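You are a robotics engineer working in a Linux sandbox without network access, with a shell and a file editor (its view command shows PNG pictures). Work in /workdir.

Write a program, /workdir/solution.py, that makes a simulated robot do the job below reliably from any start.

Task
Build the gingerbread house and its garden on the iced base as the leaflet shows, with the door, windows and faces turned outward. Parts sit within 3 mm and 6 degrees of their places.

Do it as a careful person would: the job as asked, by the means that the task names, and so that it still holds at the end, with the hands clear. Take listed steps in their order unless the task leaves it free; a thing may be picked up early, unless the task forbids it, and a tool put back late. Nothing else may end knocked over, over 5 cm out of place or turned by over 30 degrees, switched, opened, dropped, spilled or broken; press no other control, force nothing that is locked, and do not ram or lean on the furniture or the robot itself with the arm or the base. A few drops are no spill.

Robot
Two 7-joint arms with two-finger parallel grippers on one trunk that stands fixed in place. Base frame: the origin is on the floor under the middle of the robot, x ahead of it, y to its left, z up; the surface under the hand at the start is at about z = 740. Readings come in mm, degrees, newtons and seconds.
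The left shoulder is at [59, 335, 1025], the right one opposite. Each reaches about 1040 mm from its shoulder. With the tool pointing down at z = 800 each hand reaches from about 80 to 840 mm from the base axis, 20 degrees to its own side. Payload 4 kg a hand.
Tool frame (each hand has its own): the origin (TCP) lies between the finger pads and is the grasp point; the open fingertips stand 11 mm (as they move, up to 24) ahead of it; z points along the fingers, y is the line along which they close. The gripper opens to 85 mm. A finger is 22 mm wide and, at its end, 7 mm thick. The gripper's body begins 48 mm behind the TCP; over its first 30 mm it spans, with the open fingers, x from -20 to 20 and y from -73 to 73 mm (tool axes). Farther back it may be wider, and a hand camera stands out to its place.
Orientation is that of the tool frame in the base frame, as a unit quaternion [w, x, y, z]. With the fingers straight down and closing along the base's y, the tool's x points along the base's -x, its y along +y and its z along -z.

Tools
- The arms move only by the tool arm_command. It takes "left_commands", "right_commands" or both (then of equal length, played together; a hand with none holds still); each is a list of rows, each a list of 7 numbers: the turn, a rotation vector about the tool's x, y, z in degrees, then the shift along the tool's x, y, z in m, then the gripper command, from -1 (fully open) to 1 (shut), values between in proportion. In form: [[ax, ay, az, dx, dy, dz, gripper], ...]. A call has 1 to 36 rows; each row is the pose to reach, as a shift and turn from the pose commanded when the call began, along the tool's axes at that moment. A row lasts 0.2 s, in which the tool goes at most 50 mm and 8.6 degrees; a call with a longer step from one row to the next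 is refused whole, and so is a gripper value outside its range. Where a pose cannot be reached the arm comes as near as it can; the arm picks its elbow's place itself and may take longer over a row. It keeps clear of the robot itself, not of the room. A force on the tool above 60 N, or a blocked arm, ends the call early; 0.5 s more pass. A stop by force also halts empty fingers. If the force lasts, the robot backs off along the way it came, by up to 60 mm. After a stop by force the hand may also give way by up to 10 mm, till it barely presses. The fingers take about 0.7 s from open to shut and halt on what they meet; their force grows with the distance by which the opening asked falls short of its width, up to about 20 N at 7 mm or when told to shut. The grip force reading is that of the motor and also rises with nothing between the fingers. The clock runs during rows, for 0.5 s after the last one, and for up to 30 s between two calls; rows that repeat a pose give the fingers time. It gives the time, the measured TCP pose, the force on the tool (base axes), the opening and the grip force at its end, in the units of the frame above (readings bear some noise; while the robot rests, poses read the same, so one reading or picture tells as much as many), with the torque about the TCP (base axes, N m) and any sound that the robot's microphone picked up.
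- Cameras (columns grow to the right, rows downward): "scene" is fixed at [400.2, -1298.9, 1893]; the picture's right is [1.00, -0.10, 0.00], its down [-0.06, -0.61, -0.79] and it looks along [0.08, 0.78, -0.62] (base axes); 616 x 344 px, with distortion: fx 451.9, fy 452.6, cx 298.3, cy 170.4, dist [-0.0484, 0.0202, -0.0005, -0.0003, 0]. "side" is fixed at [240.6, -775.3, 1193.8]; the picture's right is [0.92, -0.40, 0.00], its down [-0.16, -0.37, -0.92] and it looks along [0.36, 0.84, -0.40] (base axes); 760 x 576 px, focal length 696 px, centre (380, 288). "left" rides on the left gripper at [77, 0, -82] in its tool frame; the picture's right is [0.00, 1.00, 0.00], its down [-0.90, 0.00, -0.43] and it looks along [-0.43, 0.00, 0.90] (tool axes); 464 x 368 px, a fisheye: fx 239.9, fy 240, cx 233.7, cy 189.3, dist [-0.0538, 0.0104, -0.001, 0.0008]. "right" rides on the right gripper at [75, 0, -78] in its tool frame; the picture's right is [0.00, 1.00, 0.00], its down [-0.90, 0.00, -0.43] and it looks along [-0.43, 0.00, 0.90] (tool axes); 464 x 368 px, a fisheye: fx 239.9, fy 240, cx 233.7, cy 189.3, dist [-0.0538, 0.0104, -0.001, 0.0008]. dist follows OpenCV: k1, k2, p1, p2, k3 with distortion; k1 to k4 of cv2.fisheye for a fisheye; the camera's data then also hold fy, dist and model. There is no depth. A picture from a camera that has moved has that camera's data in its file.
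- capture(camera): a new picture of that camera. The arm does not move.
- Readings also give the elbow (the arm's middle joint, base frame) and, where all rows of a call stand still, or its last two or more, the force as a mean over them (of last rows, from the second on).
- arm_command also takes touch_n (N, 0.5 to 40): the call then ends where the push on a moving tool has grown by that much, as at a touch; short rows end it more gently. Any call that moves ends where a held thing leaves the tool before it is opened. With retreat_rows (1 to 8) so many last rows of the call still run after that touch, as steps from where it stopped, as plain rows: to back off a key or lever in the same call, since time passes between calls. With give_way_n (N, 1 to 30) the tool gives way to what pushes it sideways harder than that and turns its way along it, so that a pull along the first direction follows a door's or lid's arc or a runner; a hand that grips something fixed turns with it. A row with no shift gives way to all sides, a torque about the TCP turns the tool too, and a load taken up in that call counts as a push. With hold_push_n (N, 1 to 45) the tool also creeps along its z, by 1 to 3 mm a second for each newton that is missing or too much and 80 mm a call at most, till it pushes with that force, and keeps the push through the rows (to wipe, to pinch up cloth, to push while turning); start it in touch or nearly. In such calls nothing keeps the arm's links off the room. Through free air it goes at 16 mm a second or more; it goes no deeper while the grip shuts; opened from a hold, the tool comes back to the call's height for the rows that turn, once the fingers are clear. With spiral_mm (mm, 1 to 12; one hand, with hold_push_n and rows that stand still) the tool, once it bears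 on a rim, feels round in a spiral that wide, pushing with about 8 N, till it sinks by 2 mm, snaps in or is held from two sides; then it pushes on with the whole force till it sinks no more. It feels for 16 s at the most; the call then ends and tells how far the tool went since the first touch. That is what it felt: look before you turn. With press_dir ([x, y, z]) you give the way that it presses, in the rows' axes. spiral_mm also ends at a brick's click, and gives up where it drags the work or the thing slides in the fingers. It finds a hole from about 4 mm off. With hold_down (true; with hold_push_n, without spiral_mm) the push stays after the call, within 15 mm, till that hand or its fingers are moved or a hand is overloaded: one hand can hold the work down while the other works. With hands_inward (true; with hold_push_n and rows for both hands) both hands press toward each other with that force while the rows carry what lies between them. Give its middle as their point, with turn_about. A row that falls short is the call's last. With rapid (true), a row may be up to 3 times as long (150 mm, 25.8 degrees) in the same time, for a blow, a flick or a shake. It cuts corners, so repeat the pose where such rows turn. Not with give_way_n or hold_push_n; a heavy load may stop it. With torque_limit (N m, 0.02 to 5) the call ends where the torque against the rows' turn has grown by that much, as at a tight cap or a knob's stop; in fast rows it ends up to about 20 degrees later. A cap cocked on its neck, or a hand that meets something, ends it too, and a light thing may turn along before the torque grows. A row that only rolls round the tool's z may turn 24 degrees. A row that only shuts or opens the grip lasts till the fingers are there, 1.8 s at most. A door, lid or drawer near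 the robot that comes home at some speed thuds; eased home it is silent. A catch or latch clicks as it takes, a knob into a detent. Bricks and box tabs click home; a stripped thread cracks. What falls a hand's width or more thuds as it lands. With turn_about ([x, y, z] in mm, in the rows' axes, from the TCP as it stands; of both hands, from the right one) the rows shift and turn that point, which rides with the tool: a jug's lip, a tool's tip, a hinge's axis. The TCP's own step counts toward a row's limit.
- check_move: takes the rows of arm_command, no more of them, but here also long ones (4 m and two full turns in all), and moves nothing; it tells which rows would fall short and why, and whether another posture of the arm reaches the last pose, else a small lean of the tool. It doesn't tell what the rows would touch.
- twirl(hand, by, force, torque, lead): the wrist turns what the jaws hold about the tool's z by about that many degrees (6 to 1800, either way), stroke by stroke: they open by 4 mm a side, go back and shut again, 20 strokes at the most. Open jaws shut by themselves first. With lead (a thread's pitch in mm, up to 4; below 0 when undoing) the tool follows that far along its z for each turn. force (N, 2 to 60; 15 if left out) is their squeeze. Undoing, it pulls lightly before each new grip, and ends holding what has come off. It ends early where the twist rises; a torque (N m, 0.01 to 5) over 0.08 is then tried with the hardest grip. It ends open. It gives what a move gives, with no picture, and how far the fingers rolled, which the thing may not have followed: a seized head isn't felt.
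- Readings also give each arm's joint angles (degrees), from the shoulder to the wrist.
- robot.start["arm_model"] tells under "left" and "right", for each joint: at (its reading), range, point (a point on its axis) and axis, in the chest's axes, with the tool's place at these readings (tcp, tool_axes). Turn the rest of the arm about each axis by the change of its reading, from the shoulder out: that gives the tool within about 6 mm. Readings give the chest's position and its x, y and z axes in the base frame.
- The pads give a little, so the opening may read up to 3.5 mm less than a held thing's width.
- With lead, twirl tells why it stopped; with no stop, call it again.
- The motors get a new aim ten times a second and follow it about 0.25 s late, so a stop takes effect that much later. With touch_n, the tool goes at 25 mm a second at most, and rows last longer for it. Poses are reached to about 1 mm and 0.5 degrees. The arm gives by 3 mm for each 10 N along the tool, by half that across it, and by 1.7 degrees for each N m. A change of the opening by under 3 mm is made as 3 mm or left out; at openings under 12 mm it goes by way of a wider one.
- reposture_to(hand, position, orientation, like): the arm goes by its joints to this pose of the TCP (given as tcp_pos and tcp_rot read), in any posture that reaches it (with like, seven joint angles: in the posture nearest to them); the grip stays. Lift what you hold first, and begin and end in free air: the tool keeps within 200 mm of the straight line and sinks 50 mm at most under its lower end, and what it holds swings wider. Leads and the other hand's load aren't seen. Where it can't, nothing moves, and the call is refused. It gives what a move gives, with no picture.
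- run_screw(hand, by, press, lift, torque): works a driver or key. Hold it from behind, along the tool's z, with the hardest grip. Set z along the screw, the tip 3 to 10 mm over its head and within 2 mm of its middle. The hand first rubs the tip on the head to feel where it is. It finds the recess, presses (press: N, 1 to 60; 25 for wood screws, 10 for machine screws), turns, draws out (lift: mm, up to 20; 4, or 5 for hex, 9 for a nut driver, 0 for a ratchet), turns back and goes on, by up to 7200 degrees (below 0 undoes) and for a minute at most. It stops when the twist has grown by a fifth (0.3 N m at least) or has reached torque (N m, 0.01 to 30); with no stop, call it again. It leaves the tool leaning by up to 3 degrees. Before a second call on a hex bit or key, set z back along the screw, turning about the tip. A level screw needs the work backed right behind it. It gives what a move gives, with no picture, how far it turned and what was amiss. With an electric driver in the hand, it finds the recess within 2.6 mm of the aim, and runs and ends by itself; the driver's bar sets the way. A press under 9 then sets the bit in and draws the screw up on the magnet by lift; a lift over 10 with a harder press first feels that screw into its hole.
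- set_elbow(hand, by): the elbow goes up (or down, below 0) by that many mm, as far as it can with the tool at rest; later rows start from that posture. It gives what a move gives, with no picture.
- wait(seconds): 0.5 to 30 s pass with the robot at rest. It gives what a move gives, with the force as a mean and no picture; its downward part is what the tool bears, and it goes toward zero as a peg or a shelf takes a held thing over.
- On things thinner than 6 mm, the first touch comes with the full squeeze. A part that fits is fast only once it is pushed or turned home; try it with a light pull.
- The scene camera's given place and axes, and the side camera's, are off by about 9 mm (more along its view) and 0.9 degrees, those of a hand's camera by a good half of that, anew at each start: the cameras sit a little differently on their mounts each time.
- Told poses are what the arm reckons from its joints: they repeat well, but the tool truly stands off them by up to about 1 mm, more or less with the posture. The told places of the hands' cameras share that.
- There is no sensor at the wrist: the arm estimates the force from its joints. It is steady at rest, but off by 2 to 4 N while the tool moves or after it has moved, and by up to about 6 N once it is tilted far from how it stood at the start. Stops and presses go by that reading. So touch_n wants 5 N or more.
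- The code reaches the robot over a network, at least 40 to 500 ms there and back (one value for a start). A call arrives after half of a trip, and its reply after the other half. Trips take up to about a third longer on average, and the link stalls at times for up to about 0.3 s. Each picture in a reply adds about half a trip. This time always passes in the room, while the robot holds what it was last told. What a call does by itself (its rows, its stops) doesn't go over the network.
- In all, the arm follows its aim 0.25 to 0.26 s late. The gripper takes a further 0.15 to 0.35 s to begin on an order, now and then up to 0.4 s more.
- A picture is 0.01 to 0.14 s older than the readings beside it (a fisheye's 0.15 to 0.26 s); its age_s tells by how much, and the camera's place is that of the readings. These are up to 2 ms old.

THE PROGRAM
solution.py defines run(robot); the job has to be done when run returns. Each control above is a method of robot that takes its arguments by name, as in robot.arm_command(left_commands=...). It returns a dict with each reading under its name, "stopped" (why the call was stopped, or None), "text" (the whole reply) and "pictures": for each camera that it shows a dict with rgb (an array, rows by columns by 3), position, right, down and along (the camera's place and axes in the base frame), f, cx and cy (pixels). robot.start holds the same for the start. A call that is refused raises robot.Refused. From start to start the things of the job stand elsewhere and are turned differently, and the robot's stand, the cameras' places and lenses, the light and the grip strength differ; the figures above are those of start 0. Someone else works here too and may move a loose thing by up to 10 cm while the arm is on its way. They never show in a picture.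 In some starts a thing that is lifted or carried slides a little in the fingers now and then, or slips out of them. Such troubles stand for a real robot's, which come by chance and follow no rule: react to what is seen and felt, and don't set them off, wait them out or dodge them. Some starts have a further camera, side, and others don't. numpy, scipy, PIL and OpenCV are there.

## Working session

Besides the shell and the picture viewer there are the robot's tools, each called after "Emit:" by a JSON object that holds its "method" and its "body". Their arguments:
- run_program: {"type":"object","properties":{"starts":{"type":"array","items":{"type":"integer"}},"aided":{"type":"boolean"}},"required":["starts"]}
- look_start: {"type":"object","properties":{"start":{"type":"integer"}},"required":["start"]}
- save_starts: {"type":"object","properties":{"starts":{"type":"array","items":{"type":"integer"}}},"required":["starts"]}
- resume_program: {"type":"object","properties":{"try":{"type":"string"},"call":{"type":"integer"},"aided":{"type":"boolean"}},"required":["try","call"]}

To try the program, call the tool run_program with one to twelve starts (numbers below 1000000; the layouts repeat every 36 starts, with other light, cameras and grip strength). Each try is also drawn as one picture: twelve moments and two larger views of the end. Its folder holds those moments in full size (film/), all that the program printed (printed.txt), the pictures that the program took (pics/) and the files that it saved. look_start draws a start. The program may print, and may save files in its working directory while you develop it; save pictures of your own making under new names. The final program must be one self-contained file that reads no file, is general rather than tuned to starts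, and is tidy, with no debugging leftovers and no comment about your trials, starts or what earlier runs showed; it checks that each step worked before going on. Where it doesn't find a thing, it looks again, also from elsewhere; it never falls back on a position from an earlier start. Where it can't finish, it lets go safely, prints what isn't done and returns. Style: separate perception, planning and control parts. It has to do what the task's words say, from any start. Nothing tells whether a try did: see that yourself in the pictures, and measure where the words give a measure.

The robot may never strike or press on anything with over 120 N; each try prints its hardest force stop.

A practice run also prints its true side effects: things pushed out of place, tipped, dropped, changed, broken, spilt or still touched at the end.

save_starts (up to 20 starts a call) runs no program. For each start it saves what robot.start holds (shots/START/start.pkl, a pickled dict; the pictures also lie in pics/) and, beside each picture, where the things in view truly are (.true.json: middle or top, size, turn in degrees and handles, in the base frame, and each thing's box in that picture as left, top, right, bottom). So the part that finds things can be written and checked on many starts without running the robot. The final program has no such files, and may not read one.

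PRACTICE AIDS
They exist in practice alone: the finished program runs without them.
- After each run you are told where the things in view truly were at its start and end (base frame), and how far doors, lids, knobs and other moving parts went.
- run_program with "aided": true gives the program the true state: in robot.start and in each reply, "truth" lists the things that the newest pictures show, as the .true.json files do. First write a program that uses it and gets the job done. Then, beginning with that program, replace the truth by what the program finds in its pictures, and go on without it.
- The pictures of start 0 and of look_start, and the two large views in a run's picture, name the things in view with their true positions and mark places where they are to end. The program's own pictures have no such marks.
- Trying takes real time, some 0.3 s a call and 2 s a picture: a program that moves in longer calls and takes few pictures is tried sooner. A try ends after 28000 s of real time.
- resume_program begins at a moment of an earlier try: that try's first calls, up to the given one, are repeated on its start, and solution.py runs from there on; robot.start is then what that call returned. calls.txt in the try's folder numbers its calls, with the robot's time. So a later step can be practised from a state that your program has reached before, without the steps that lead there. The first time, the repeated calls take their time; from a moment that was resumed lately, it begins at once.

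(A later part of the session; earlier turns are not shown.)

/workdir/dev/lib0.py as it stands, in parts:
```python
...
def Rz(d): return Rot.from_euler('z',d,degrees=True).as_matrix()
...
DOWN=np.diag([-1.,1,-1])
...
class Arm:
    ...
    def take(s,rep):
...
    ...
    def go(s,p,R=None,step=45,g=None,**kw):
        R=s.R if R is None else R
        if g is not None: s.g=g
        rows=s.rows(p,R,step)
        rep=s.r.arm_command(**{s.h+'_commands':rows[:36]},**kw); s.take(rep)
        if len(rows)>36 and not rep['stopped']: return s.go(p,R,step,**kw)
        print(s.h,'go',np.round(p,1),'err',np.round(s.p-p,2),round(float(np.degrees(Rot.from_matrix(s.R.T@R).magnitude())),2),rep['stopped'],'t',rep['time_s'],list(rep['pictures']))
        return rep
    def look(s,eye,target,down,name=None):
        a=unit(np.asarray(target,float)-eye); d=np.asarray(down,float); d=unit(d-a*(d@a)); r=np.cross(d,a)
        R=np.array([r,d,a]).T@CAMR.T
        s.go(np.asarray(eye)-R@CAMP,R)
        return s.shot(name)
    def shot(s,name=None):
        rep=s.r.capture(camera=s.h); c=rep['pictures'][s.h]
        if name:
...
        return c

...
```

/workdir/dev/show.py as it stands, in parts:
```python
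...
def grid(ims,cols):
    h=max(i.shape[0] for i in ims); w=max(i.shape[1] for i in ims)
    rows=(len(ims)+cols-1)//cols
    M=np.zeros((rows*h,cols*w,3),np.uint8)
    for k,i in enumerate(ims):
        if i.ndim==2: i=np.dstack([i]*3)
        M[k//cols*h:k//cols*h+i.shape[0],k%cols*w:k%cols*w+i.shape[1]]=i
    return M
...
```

```bash
cd /workdir; cat >> dev/lib0.py <<'E'

_logf=open('log.txt','a') if __name__!='dev.lib0' and __name__!='lib0' else None
import builtins
def print(*a):
    if _logf is None: builtins.print(*a)
    else: builtins.print(*a,file=_logf,flush=True)
E
cat > dev/e6.py <<'E'
def run(robot):
    L=Arm(robot,'left'); Rr=Arm(robot,'right')
    T=robot.start['truth']
    def find(n): return sorted([t for t in T if n in t['name'] and 'rack' not in t['name']],key=lambda t:t['centre'][0])
    def seq(A,ws):
        A.g=1-2*ws[-1]/85
        A.take(robot.arm_command(**{A.h+'_commands':[[0,0,0,0,0,0,1-2*w/85] for w in ws]}))
        return (A.rep[A.h+'_gripper_width'],A.rep[A.h+'_finger_force'])+(('CRASH',) if 'crash' in A.rep['text'] else ())
    jobs=[(L,find('wall')[0],-5,[[6.5],[3.3]]),(L,find('door')[0],-8,[[6.0]]),(Rr,find('fence')[0],2,[list(np.linspace(13,4,10))]),(Rr,find('fence')[1],2,[[6.5],[1.5]]),(Rr,find('d man')[0],2,[[10],[6.2]]),(Rr,find('snow')[0],2,[[7.5],[4]]),(Rr,find('fork')[0],-5,[[6.7]])]
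    for A,t,dz,calls in jobs:
        R=Rz(t['yaw']+(180 if A is L else 0))@DOWN; p=np.array([*t['centre'][:2],t['foot_top_z'][1]+dz])
        A.g=1-2*16/85
        A.travel(p+[0,0,60],R); A.go(p,R,step=15); A.go(p,R)
        o=[]
        for k in range(6):
            o.append([seq(A,c) for c in calls]); seq(A,[16])
            if 'CRASH' in str(o): break
        print('##',t['name'],np.round(np.concatenate(calls),1)[-2:],o)
        A.go(p+[0,0,70],R)
E
cat dev/lib0.py dev/e6.py > solution.py
```

```text
(no output)
```

Emit:
{"method": "run_program", "body": {"starts": [2,15], "aided": true}}

```text
start 2: the program ran to its end; ended at 264 s after 96 calls; force stops 0; side effects: gb wall0 broken; gb fence0 broken; gb fence1 broken; gb snowman broken; gb tree a broken; picture: runs/010_start2/film.png
truly, at the start (base frame, mm): iced gingerbread base middle [534.0, 51.0, 748.0], turned 10.0 degrees; gingerbread wall middle [617.0, 439.0, 783.0], turned -95.0 degrees; gingerbread wall middle [665.0, 435.0, 783.0], turned -95.0 degrees; gingerbread door gable middle [713.0, 431.0, 813.0], turned -95.0 degrees; gingerbread window gable middle [760.0, 427.0, 813.0], turned -95.0 degrees; gingerbread fence middle [623.0, -153.0, 770.0], turned -92.0 degrees; gingerbread fence middle [620.0, -257.0, 770.0], turned -92.0 degrees; gingerbread man middle [689.0, -137.0, 787.0], turned -92.0 degrees; snowman cookie middle [686.0, -212.0, 781.0], turned -92.0 degrees; forked tree cookie middle [753.0, -157.0, 790.0], turned -92.0 degrees; pointed tree cookie middle [750.0, -261.0, 794.0], turned -92.0 degrees; gingerbread roof middle [402.0, 323.0, 753.0], turned -174.0 degrees; candy cane middle [664.0, -291.0, 784.0], turned -92.0 degrees; gingerbread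 roof middle [424.0, -207.0, 753.0], turned -61.0 degrees; candy cane middle [704.0, -292.0, 784.0], turned -92.0 degrees; peppermint stick middle [615.0, 66.0, 761.0], turned -3.0 degrees
truly, at the end (base frame, mm): iced gingerbread base middle [534.0, 51.0, 748.0], turned 10.0 degrees; gingerbread wall middle [-7950.0, 4900.0, -59963.0], turned -95.0 degrees; gingerbread wall middle [665.0, 435.0, 783.0], turned -95.0 degrees; gingerbread door gable middle [712.0, 431.0, 813.0], turned -95.0 degrees; gingerbread window gable middle [760.0, 427.0, 813.0], turned -95.0 degrees; gingerbread fence middle [-7950.0, 8900.0, -59988.0], turned -92.0 degrees; gingerbread fence middle [-7950.0, 9900.0, -59988.0], turned -92.0 degrees; gingerbread man middle [689.0, -136.0, 787.0], turned -92.0 degrees; snowman cookie middle [686.0, -211.0, 781.0], turned -92.0 degrees; forked tree cookie middle [753.0, -156.0, 790.0], turned -92.0 degrees; pointed tree cookie middle [750.0, -260.0, 794.0], turned -92.0 degrees; gingerbread roof middle [402.0, 323.0, 753.0], turned -174.0 degrees; candy cane middle [664.0, -291.0, 783.0], turned -92.0 degrees; gingerbread roof middle [424.0, -207.0, 753.0], turned -61.0 degrees; candy cane middle [704.0, -293.0, 783.0], turned -92.0 degrees; peppermint stick middle [615.0, 66.0, 761.0], turned -3.0 degrees

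start 15: the program ran to its end; ended at 109 s after 84 calls; force stops 0; side effects: gb wall0 broken; gb fence0 broken; gb fence1 broken; gb snowman broken; picture: runs/010_start15/film.png
truly, at the start (base frame, mm): iced gingerbread base middle [533.0, 75.0, 748.0], turned 4.0 degrees; gingerbread wall middle [603.0, 369.0, 783.0], turned -89.0 degrees; gingerbread wall middle [650.0, 370.0, 783.0], turned -89.0 degrees; gingerbread door gable middle [698.0, 372.0, 813.0], turned -89.0 degrees; gingerbread window gable middle [746.0, 373.0, 813.0], turned -89.0 degrees; gingerbread fence middle [632.0, -203.0, 770.0], turned -90.0 degrees; gingerbread fence middle [632.0, -307.0, 770.0], turned -90.0 degrees; gingerbread man middle [697.0, -185.0, 787.0], turned -90.0 degrees; snowman cookie middle [697.0, -260.0, 781.0], turned -90.0 degrees; forked tree cookie middle [762.0, -203.0, 790.0], turned -90.0 degrees; pointed tree cookie middle [762.0, -307.0, 794.0], turned -90.0 degrees; gingerbread roof middle [493.0, 337.0, 753.0], turned 176.0 degrees; candy cane middle [677.0, -340.0, 784.0], turned -90.0 degrees; gingerbread roof middle [473.0, -226.0, 753.0], turned 126.0 degrees; candy cane middle [717.0, -339.0, 784.0], turned -90.0 degrees; peppermint stick middle [559.0, 114.0, 761.0], turned -56.0 degrees
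truly, at the end (base frame, mm): iced gingerbread base middle [533.0, 75.0, 748.0], turned 4.0 degrees; gingerbread wall middle [-7950.0, 4850.0, -59963.0], turned -89.0 degrees; gingerbread wall middle [650.0, 370.0, 783.0], turned -89.0 degrees; gingerbread door gable middle [698.0, 372.0, 813.0], turned -89.0 degrees; gingerbread window gable middle [746.0, 373.0, 813.0], turned -89.0 degrees; gingerbread fence middle [-7950.0, 8850.0, -59988.0], turned -90.0 degrees; gingerbread fence middle [-7950.0, 9850.0, -59988.0], turned -90.0 degrees; gingerbread man middle [698.0, -185.0, 787.0], turned -90.0 degrees; snowman cookie middle [697.0, -260.0, 781.0], turned -90.0 degrees; forked tree cookie middle [762.0, -203.0, 790.0], turned -90.0 degrees; pointed tree cookie middle [762.0, -307.0, 794.0], turned -90.0 degrees; gingerbread roof middle [493.0, 337.0, 753.0], turned 176.0 degrees; candy cane middle [677.0, -341.0, 783.0], turned -90.0 degrees; gingerbread roof middle [473.0, -226.0, 753.0], turned 126.0 degrees; candy cane middle [717.0, -341.0, 783.0], turned -90.0 degrees; peppermint stick middle [559.0, 114.0, 761.0], turned -56.0 degrees
```

```bash
cd /workdir; for d in $(ls -d runs/* | tail -2); do echo $d; grep '##' $d/log.txt | cut -c1-250; done
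```

```text
runs/010_start15
## gingerbread wall [6.5 3.3] [[(6.8, 1.6), (4.0, 0.1, 'CRASH')]]
## gingerbread door gable [6.] [[(6.8, 2.4)], [(6.8, 2.7)], [(6.8, 2.5)], [(6.8, 2.0)], [(6.8, 2.2)], [(6.8, 2.7)]]
## gingerbread fence [5. 4.] [[(14.0, 24.5, 'CRASH')]]
## gingerbread fence [6.5 1.5] [[(7.6, 0.1), (9.2, 27.1, 'CRASH')]]
## gingerbread man [10.   6.2] [[(9.2, 0.0), (6.8, 0.8)], [(10.0, 0.1), (6.8, 1.5)], [(10.0, 0.0), (6.8, 2.8)], [(9.6, 0.1), (6.8, 1.1)], [(10.0, 0.0), (7.2, 0.1)], [(10.0, 0.0), (6.8, 2.0)]]
## snowman cookie [7.5 4. ] [[(7.6, 0.2), (6.8, 7.9)], [(7.2, 0.0), (6.8, 23.2, 'CRASH')]]
## forked tree cookie [6.7] [[(6.8, 2.2)], [(6.8, 2.7)], [(6.8, 2.9)], [(6.8, 2.5)], [(6.8, 2.8)], [(6.8, 3.2)]]
runs/010_start2
## gingerbread wall [6.5 3.3] [[(7.2, 3.6), (4.0, 0.1, 'CRASH')]]
## gingerbread door gable [6.] [[(6.8, 3.9)], [(6.8, 3.9)], [(6.8, 4.2)], [(6.8, 4.1)], [(6.8, 3.9)], [(6.8, 4.2)]]
## gingerbread fence [5. 4.] [[(14.8, 43.2, 'CRASH')]]
## gingerbread fence [6.5 1.5] [[(7.2, 2.1), (8.5, 43.6, 'CRASH')]]
## gingerbread man [10.   6.2] [[(10.0, 0.1), (7.2, 5.6)], [(9.5, 0.1), (7.2, 6.3)], [(9.2, 0.1), (6.8, 0.7)], [(10.0, 0.0), (6.8, 2.4)], [(9.5, 0.0), (6.8, 3.1)], [(9.5, 0.1), (6.8, 5.5)]]
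## snowman cookie [7.5 4. ] [[(24.8, 25.8), (24.8, 24.8)], [(24.8, 25.0), (24.8, 25.0)], [(24.5, 25.7), (24.5, 25.5)], [(24.5, 24.6), (24.5, 25.1)], [(24.5, 25.1), (24.5, 25.3)], [(24.5, 24.9), (24.5, 25.7)]]
## forked tree cookie [6.7] [[(24.5, 24.7)], [(24.5, 25.1)], [(24.5, 24.9)], [(24.5, 25.3)], [(24.5, 25.2)], [(24.5, 25.0)]]
```

```bash
cd /workdir; cat > dev/e4.py <<'E'
def show(A,O,name,p,yaw,zc,sg,back=True,w=6.4):
    R=Rz(yaw+180*(sg>0))@DOWN; p=np.array(p,float)
    A.g=1-2*18/85
    A.travel(p+[-10,0,60],R); A.go(p+[0,0,40],R); A.shot(name+'_hover')
    A.go(p,R,step=15); A.grip(w); A.shot(name+'_grasp')
    A.go(p+[0,0,25],R,step=8); A.go(p+[-25,0,90],R)
    q=np.array([500,30*sg,1020.])
    for side in range(2 if back else 1):
        A.travel(q,Rz(180*sg*(1-side))@DOWN)
        if side==0:
            d=180 if zc>30 else 160
            O.look(q+[0,-sg*d,-zc+20],q+[0,0,-zc+5],[0,0,1]); A.shot(name+'_own')
        O.shot(name+f'_{side}')
    O.go(O.p+[0,-60*sg,20])
    A.travel(p+[-25,0,90],R); A.go(p+[0,0,18],R); A.go(p+[0,0,18],R); A.go(p+[0,0,-0.5],R,step=5,touch_n=8)
    if name in('wall','man'):
        for k in range(6):
            A.go(A.p+[0,0,-1.5],R); print('## push',A.p[2],A.rep[A.h+'_ft_force'],'crash' in A.rep['text'])
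    A.grip(18); A.go(p+[0,0,45],R); A.go(p+[-25,0,90],R)
def run(robot):
    L=Arm(robot,'left'); Rr=Arm(robot,'right')
    Rr.travel([480,-250,1080],Rz(-30)@DOWN)
    show(L,Rr,'wall',[609,374,815],-88,32,1)
    show(L,Rr,'door',[705,377,872],-88,55,1)
    L.travel([480,250,1080],Rz(30)@DOWN)
    for n,p,zc,b in [('fence',[618,-227,797],25,0),('man',[681,-204,831],42,1),('snow',[687,-279,824],40,0),('fork',[747,-217,830],40,1),('point',[756,-321,838],45,1),('cane',[673,-360,830],42,0)]:
        show(Rr,L,n,p,-86,zc,-1,b,7 if n=='cane' else 6.4)
E
cat dev/lib0.py dev/e4.py > solution.py
```

```text
(no output)
```

Emit:
{"method": "run_program", "body": {"starts": [3]}}

```text
start 3: the program ran to its end; ended at 289 s after 200 calls; force stops 0; side effects: none; picture: runs/011_start3/film.png
truly, at the start (base frame, mm): iced gingerbread base middle [498.0, 71.0, 748.0], turned 169.0 degrees; gingerbread wall middle [609.0, 374.0, 783.0], turned -88.0 degrees; gingerbread wall middle [657.0, 376.0, 783.0], turned -88.0 degrees; gingerbread door gable middle [705.0, 377.0, 813.0], turned -88.0 degrees; gingerbread window gable middle [753.0, 379.0, 813.0], turned -88.0 degrees; gingerbread fence middle [618.0, -227.0, 770.0], turned -86.0 degrees; gingerbread fence middle [626.0, -331.0, 770.0], turned -86.0 degrees; gingerbread man middle [681.0, -204.0, 787.0], turned -86.0 degrees; snowman cookie middle [687.0, -279.0, 781.0], turned -86.0 degrees; forked tree cookie middle [747.0, -217.0, 790.0], turned -86.0 degrees; pointed tree cookie middle [756.0, -321.0, 794.0], turned -86.0 degrees; gingerbread roof middle [421.0, 347.0, 753.0], turned 5.0 degrees; candy cane middle [673.0, -360.0, 784.0], turned -86.0 degrees; gingerbread roof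 middle [371.0, -225.0, 753.0], turned 10.0 degrees; candy cane middle [713.0, -356.0, 784.0], turned -86.0 degrees; peppermint stick middle [751.0, 87.0, 745.0], turned -163.0 degrees
truly, at the end (base frame, mm): iced gingerbread base middle [498.0, 71.0, 748.0], turned 169.0 degrees; gingerbread wall middle [609.0, 374.0, 783.0], turned -88.0 degrees; gingerbread wall middle [657.0, 376.0, 783.0], turned -88.0 degrees; gingerbread door gable middle [705.0, 378.0, 813.0], turned -88.0 degrees; gingerbread window gable middle [753.0, 379.0, 813.0], turned -88.0 degrees; gingerbread fence middle [618.0, -227.0, 770.0], turned -86.0 degrees; gingerbread fence middle [626.0, -331.0, 770.0], turned -86.0 degrees; gingerbread man middle [681.0, -204.0, 787.0], turned -86.0 degrees; snowman cookie middle [687.0, -279.0, 781.0], turned -86.0 degrees; forked tree cookie middle [747.0, -218.0, 790.0], turned -86.0 degrees; pointed tree cookie middle [756.0, -321.0, 794.0], turned -86.0 degrees; gingerbread roof middle [421.0, 347.0, 753.0], turned 5.0 degrees; candy cane middle [673.0, -361.0, 783.0], turned -86.0 degrees; gingerbread roof middle [371.0, -225.0, 753.0], turned 10.0 degrees; candy cane middle [713.0, -358.0, 783.0], turned -86.0 degrees; peppermint stick middle [751.0, 87.0, 745.0], turned -163.0 degrees
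```

```bash
cd /workdir; d=$(ls -d runs/* | tail -1); grep -E '##|stopped|grip 6|grip 7' $d/log.txt | cut -c1-200;  python3 -c "
from dev.show import *
r='$d'[5:]
sv('a',grid([ld(r,n)['rgb'][::-1,::-1] for n in 'wall_0 wall_1 door_0 door_1 fence_0 man_0 man_1 snow_0 fork_0 point_0 point_1 cane_0 wall_own door_own man_own point_own'.split()],4))
"
```

```text
left grip 6.4 6.8 2.4 9.5
## push 814.9 [-1.8, -1.2, 1.9] False
## push 813.5 [-1.3, -1.2, 1.8] False
## push 811.3 [-0.9, -1.7, 1.1] False
## push 810.4 [-1.0, -1.7, 1.4] False
## push 808.8 [-1.0, -1.4, 1.9] False
## push 807.3 [-0.6, -1.7, 2.2] False
left grip 6.4 6.8 2.7 57.3
right grip 6.4 6.8 3.5 99.7
right grip 6.4 7.2 3.7 134.1
## push 830.4 [-0.9, -2.9, 3.1] False
## push 830.1 [-1.1, -3.1, 4.7] False
## push 829.4 [-0.8, -2.9, 7.7] False
## push 826.7 [-0.9, -1.8, 5.2] False
## push 825.3 [0.3, -2.6, 4.6] False
## push 823.4 [0.3, -2.4, 4.2] False
right grip 6.4 7.2 2.7 173.4
right grip 6.4 6.8 3.3 200.2
right grip 6.4 6.8 2.6 233.7
right go [ 756.  -321.   837.5] err [ 0.9  0.3 10. ] 0.57 stopped in row 4 (right hand): the force on the tool changed by as much as was asked; the commanded pose now lies on the row's line, as far al
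right grip 7 8.0 0.3 266.9
```

View /workdir/v/a.png

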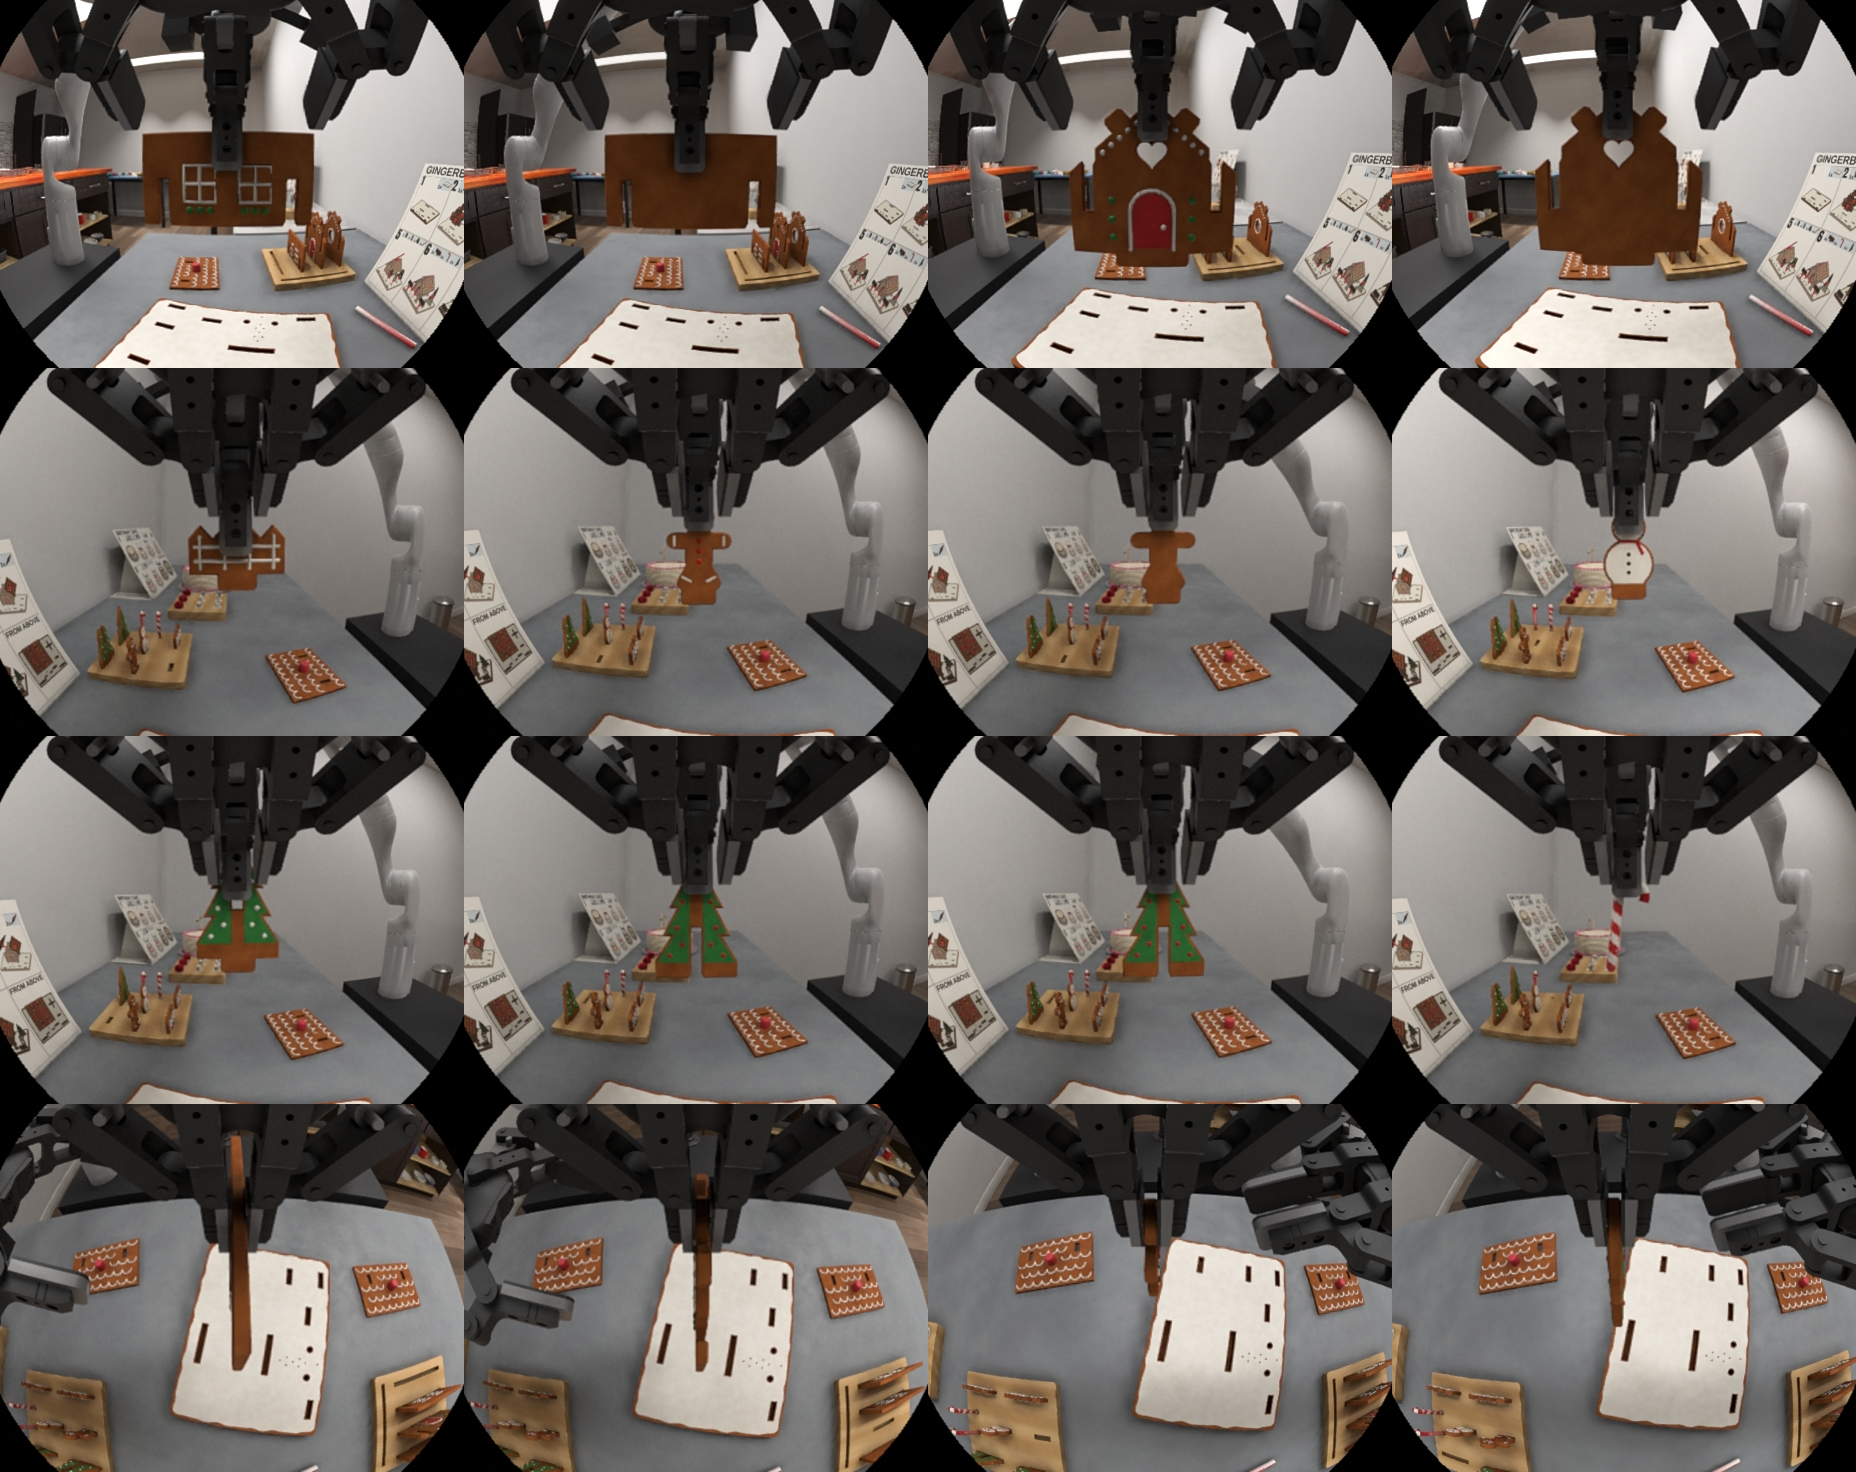

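```bash
cd /workdir; ls; ls dev; cat dev/lib0.py; cat dev/show.py; cat dev/truth.py
```

```text
dev
mont.py
pics
runs
shots
solution.py
start0
tab.py
v
ba.py
ba2.py
cal3.pkl
e1.py
e2.py
e3.py
e4.py
e5.py
e6.py
leaf.py
lib0.py
show.py
truth.py
import math, pickle, time
import numpy as np, cv2
from scipy.spatial.transform import Rotation as Rot

def unit(v):
    v=np.asarray(v,float); return v/np.linalg.norm(v)
def q2R(q): return Rot.from_quat([q[1],q[2],q[3],q[0]]).as_matrix()
def R2q(R):
    x,y,z,w=Rot.from_matrix(R).as_quat(); return [w,x,y,z]
def Rz(d): return Rot.from_euler('z',d,degrees=True).as_matrix()
def Ry(d): return Rot.from_euler('y',d,degrees=True).as_matrix()
def Rx(d): return Rot.from_euler('x',d,degrees=True).as_matrix()
DOWN=np.diag([-1.,1,-1])
CAMP=np.array([76.,0,-80]); CAMR=np.array([[0,1,0],[-0.9025,0,-0.4308],[-0.4308,0,0.9025]]).T
def rays(c,uv):
    uv=np.asarray(uv,float).reshape(-1,1,2)
    K=np.array([[c['f'],0,c['cx']],[0,c.get('fy',c['f']),c['cy']],[0,0,1]])
    if c.get('model')=='fisheye': n=cv2.fisheye.undistortPoints(uv,K,np.array(c['dist'],float))
    else: n=cv2.undistortPoints(uv,K,np.array(c.get('dist',[0]*5),float))
    n=n.reshape(-1,2)
    d=n[:,:1]*np.array(c['right'])+n[:,1:]*np.array(c['down'])+np.array(c['along'])
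    return d/np.linalg.norm(d,axis=1,keepdims=True)
def hit(c,uv,z):
    d=rays(c,uv); p=np.array(c['position'])
    return p+d*((z-p[2])/d[:,2])[:,None]
def proj(c,P):
    P=np.asarray(P,float); sh=P.shape[:-1]
    Q=(P.reshape(-1,3)-np.array(c['position']))@np.array([c['right'],c['down'],c['along']]).T
    if c.get('model')=='fisheye':
        r=np.hypot(Q[:,0],Q[:,1])+1e-9; th=np.arctan2(r,Q[:,2]); k=c['dist']; t2=th*th
        s=th*(1+t2*(k[0]+t2*(k[1]+t2*(k[2]+t2*k[3]))))/r
        x,y=Q[:,0]*s,Q[:,1]*s
    else:
        x,y=Q[:,0]/Q[:,2],Q[:,1]/Q[:,2]
        if 'dist' in c:
            k=c['dist']; r2=x*x+y*y; g=1+k[0]*r2+k[1]*r2*r2
            x,y=x*g+2*k[2]*x*y+k[3]*(r2+2*x*x), y*g+k[2]*(r2+2*y*y)+2*k[3]*x*y
    return np.stack([c['f']*x+c['cx'],c.get('fy',c['f'])*y+c['cy']],-1).reshape(sh+(2,))
def ortho(c,o,ex,ey,xr,yr,res,interp=cv2.INTER_CUBIC):
    xs=np.arange(xr[0],xr[1],res); ys=np.arange(yr[1],yr[0],-res)
    P=np.asarray(o,float)+xs[None,:,None]*np.asarray(ex,float)+ys[:,None,None]*np.asarray(ey,float)
    uv=proj(c,P).astype(np.float32)
    return cv2.remap(c['rgb'],uv[...,0],uv[...,1],interp)

LAST={}
class Arm:
    def __init__(s,robot,hand):
        s.r=robot; s.h=hand; s.g=-1; s.take(robot.start)
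    def take(s,rep):
        LAST.update(rep); s.rep=rep; s.p=np.array(rep[s.h+'_tcp_pos'],float); s.R=q2R(rep[s.h+'_tcp_rot'])
    def rows(s,p,R,step=45,g=None):
        g=s.g if g is None else g
        d=s.R.T@(np.asarray(p)-s.p); w=Rot.from_matrix(s.R.T@R).as_rotvec(degrees=True)
        n=max(1,int(math.ceil(max(np.linalg.norm(d)/step,np.linalg.norm(w)/8))))
        return [[*map(float,w*k/n),*map(float,d*k/n/1000),g] for k in range(1,n+1)]
    def go(s,p,R=None,step=45,g=None,**kw):
        R=s.R if R is None else R
        if g is not None: s.g=g
        rows=s.rows(p,R,step)
        rep=s.r.arm_command(**{s.h+'_commands':rows[:36]},**kw); s.take(rep)
        if len(rows)>36 and not rep['stopped']: return s.go(p,R,step,**kw)
        print(s.h,'go',np.round(p,1),'err',np.round(s.p-p,2),round(float(np.degrees(Rot.from_matrix(s.R.T@R).magnitude())),2),rep['stopped'],'t',rep['time_s'],list(rep['pictures']))
        return rep
    def look(s,eye,target,down,name=None):
        a=unit(np.asarray(target,float)-eye); d=np.asarray(down,float); d=unit(d-a*(d@a)); r=np.cross(d,a)
        R=np.array([r,d,a]).T@CAMR.T
        s.go(np.asarray(eye)-R@CAMP,R)
        return s.shot(name)
    def shot(s,name=None):
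        rep=s.r.capture(camera=s.h); c=rep['pictures'][s.h]
        if name:
            pickle.dump((c,{k:v for k,v in LAST.items() if k!='pictures'}),open(name+'.pkl','wb'))
        return c

SH={'left':np.array([59,335,1025.]),'right':np.array([59,-335,1025.])}
def forearm(hand,p,z,swivel=20):
    w=p-309.5*z-SH[hand]; d=np.linalg.norm(w); u=w/d; d=min(d,733)
    a=(421**2-314.5**2+d*d)/(2*d); r=math.sqrt(max(421**2-a*a,0))
    side=unit(np.cross([0,0,1.],u)); upv=np.cross(u,side)
    s=math.radians(swivel)*(1 if hand=='left' else -1)
    return unit(u*(d-a)-r*(upv*math.cos(s)+side*math.sin(s)))
def twist(hand,p,R):
    a=-unit(np.cross(forearm(hand,p,R[:,2]),R[:,2]))
    return math.degrees(math.atan2(np.cross(a,R[:,1])@R[:,2],a@R[:,1]))
def from_twist(hand,p,z,t):
    a=-unit(np.cross(forearm(hand,p,z),z)); t=math.radians(t)
    y=a*math.cos(t)+np.cross(z,a)*math.sin(t)
    return np.array([np.cross(y,z),y,z]).T
def swivel_of(rep,h):
    p=np.array(rep[h+'_tcp_pos']); z=q2R(rep[h+'_tcp_rot'])[:,2]
    w=p-309.5*z-SH[h]; u=unit(w); side=unit(np.cross([0,0,1.],u)); upv=np.cross(u,side); e=np.array(rep[h+'_elbow'])-SH[h]
    return math.degrees(math.atan2(e@side,e@upv))*(1 if h=='left' else -1), np.linalg.norm(w)
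def _travel(s,p,R,step=45,**kw):
    p=np.asarray(p,float)
    j7=s.rep[s.h+'_joint angles'][6]*(1 if s.h=='left' else -1)
    t0=twist(s.h,s.p,s.R); t0+=360*round((j7-t0)/360); t1=twist(s.h,p,R)
    n=max(1,int(np.linalg.norm(p-s.p)/step)+1)
    while True:
        P=[(s.p+(p-s.p)*k/n,) for k in range(n+1)]
        P=[(q[0],from_twist(s.h,q[0],unit(s.R[:,2]+(R[:,2]-s.R[:,2])*k/n),t0+(t1-t0)*k/n)) for k,q in enumerate(P)]
        if max(Rot.from_matrix(a[1].T@b[1]).magnitude() for a,b in zip(P,P[1:]))<math.radians(7.5): break
        n+=1
    P=P[1:]
    while P:
        rows=[[*map(float,Rot.from_matrix(s.R.T@b).as_rotvec(degrees=True)),*map(float,s.R.T@(a-s.p)/1000),s.g] for a,b in P[:20]]
        P=P[20:]
        if not P: rows+=[rows[-1]]*1
        s.take(s.r.arm_command(**{s.h+'_commands':rows},**kw))
        if s.rep['stopped']: break
    s.report('travel',p,R); return s.rep
def _report(s,w,p,R):
    sw,d=swivel_of(s.rep,s.h)
    print(s.h,w,np.round(p,1),'err',np.round(s.p-p,1),round(float(np.degrees(Rot.from_matrix(s.R.T@R).magnitude())),2),s.rep['stopped'],'t',s.rep['time_s'],'tw %.0f sw %.0f d %.0f'%(twist(s.h,s.p,s.R),sw,d),np.round(s.rep[s.h+'_joint angles']).astype(int),'F',s.rep[s.h+'_ft_force'],'w',s.rep[s.h+'_gripper_width'])
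def _go(s,p,R=None,step=45,g=None,hold=1,**kw):
    R=s.R if R is None else R; p=np.asarray(p,float)
    if g is not None: s.g=g
    rows=s.rows(p,R,step)[:35]; rows+=[rows[-1]]*hold
    s.take(s.r.arm_command(**{s.h+'_commands':rows},**kw)); s.report('go',p,R); return s.rep
def _grip(s,w):
    s.g=1 if w<=0 else max(-1,1-2*w/85)
    s.take(s.r.arm_command(**{s.h+'_commands':[[0,0,0,0,0,0,s.g]]*2})); print(s.h,'grip',w,s.rep[s.h+'_gripper_width'],s.rep[s.h+'_finger_force'],s.rep['time_s'])
def _look(s,eye,target,down,name=None):
    a=unit(np.asarray(target,float)-eye); d=np.asarray(down,float); d=unit(d-a*(d@a)); r=np.cross(d,a)
    R=np.array([r,d,a]).T@CAMR.T
    s.travel(np.asarray(eye)-R@CAMP,R)
    return s.shot(name)
Arm.travel=_travel; Arm.report=_report; Arm.go=_go; Arm.grip=_grip; Arm.look=_look

_logf=open('log.txt','a') if __name__!='dev.lib0' and __name__!='lib0' else None
import builtins
def print(*a):
    if _logf is None: builtins.print(*a)
    else: builtins.print(*a,file=_logf,flush=True)
import sys; sys.path.insert(0,'dev')
from lib0 import *
def ld(run,n): return pickle.load(open(f'runs/{run}/{n}.pkl','rb'))[0]
def grid(ims,cols):
    h=max(i.shape[0] for i in ims); w=max(i.shape[1] for i in ims)
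    rows=(len(ims)+cols-1)//cols
    M=np.zeros((rows*h,cols*w,3),np.uint8)
    for k,i in enumerate(ims):
        if i.ndim==2: i=np.dstack([i]*3)
        M[k//cols*h:k//cols*h+i.shape[0],k%cols*w:k%cols*w+i.shape[1]]=i
    return M
def sv(n,im): cv2.imwrite('v/'+n+'.png',np.ascontiguousarray(im[...,::-1] if im.ndim==3 else im))
def up(im,s): return cv2.resize(im,None,fx=s,fy=s,interpolation=cv2.INTER_CUBIC)
def gridlines(im,xr,yr,res,step=10,lab=20):
    im=np.ascontiguousarray(im.copy()); o=im.copy()
    for x in np.arange(math.ceil(xr[0]/step)*step,xr[1],step):
        u=int(round((x-xr[0])/res)); cv2.line(o,(u,0),(u,im.shape[0]),(0,255,255),1)
    for y in np.arange(math.ceil(yr[0]/step)*step,yr[1],step):
        v=int(round((yr[1]-y)/res)); cv2.line(o,(0,v),(im.shape[1],v),(0,255,255),1)
    im=cv2.addWeighted(im,0.75,o,0.25,0)
    for x in np.arange(math.ceil(xr[0]/lab)*lab,xr[1],lab):
        cv2.putText(im,str(int(x)),(int((x-xr[0])/res)-8,10),0,0.38,(255,255,0),1)
    for y in np.arange(math.ceil(yr[0]/lab)*lab,yr[1],lab):
        cv2.putText(im,str(int(y)),(0,int((yr[1]-y)/res)+4),0,0.38,(255,255,0),1)
    return im
import json,glob,pickle
import numpy as np
def truth(s):
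    T={}
    for f in sorted(glob.glob(f'/workdir/shots/{s}/pics/*.true.json')):
        for t in json.load(open(f))['things']:
            T[(t['name'],tuple(t['centre']))]=t
    return [T[k] for k in sorted(T)]
def named(T,n): return [t for t in T if n in t['name']]
```

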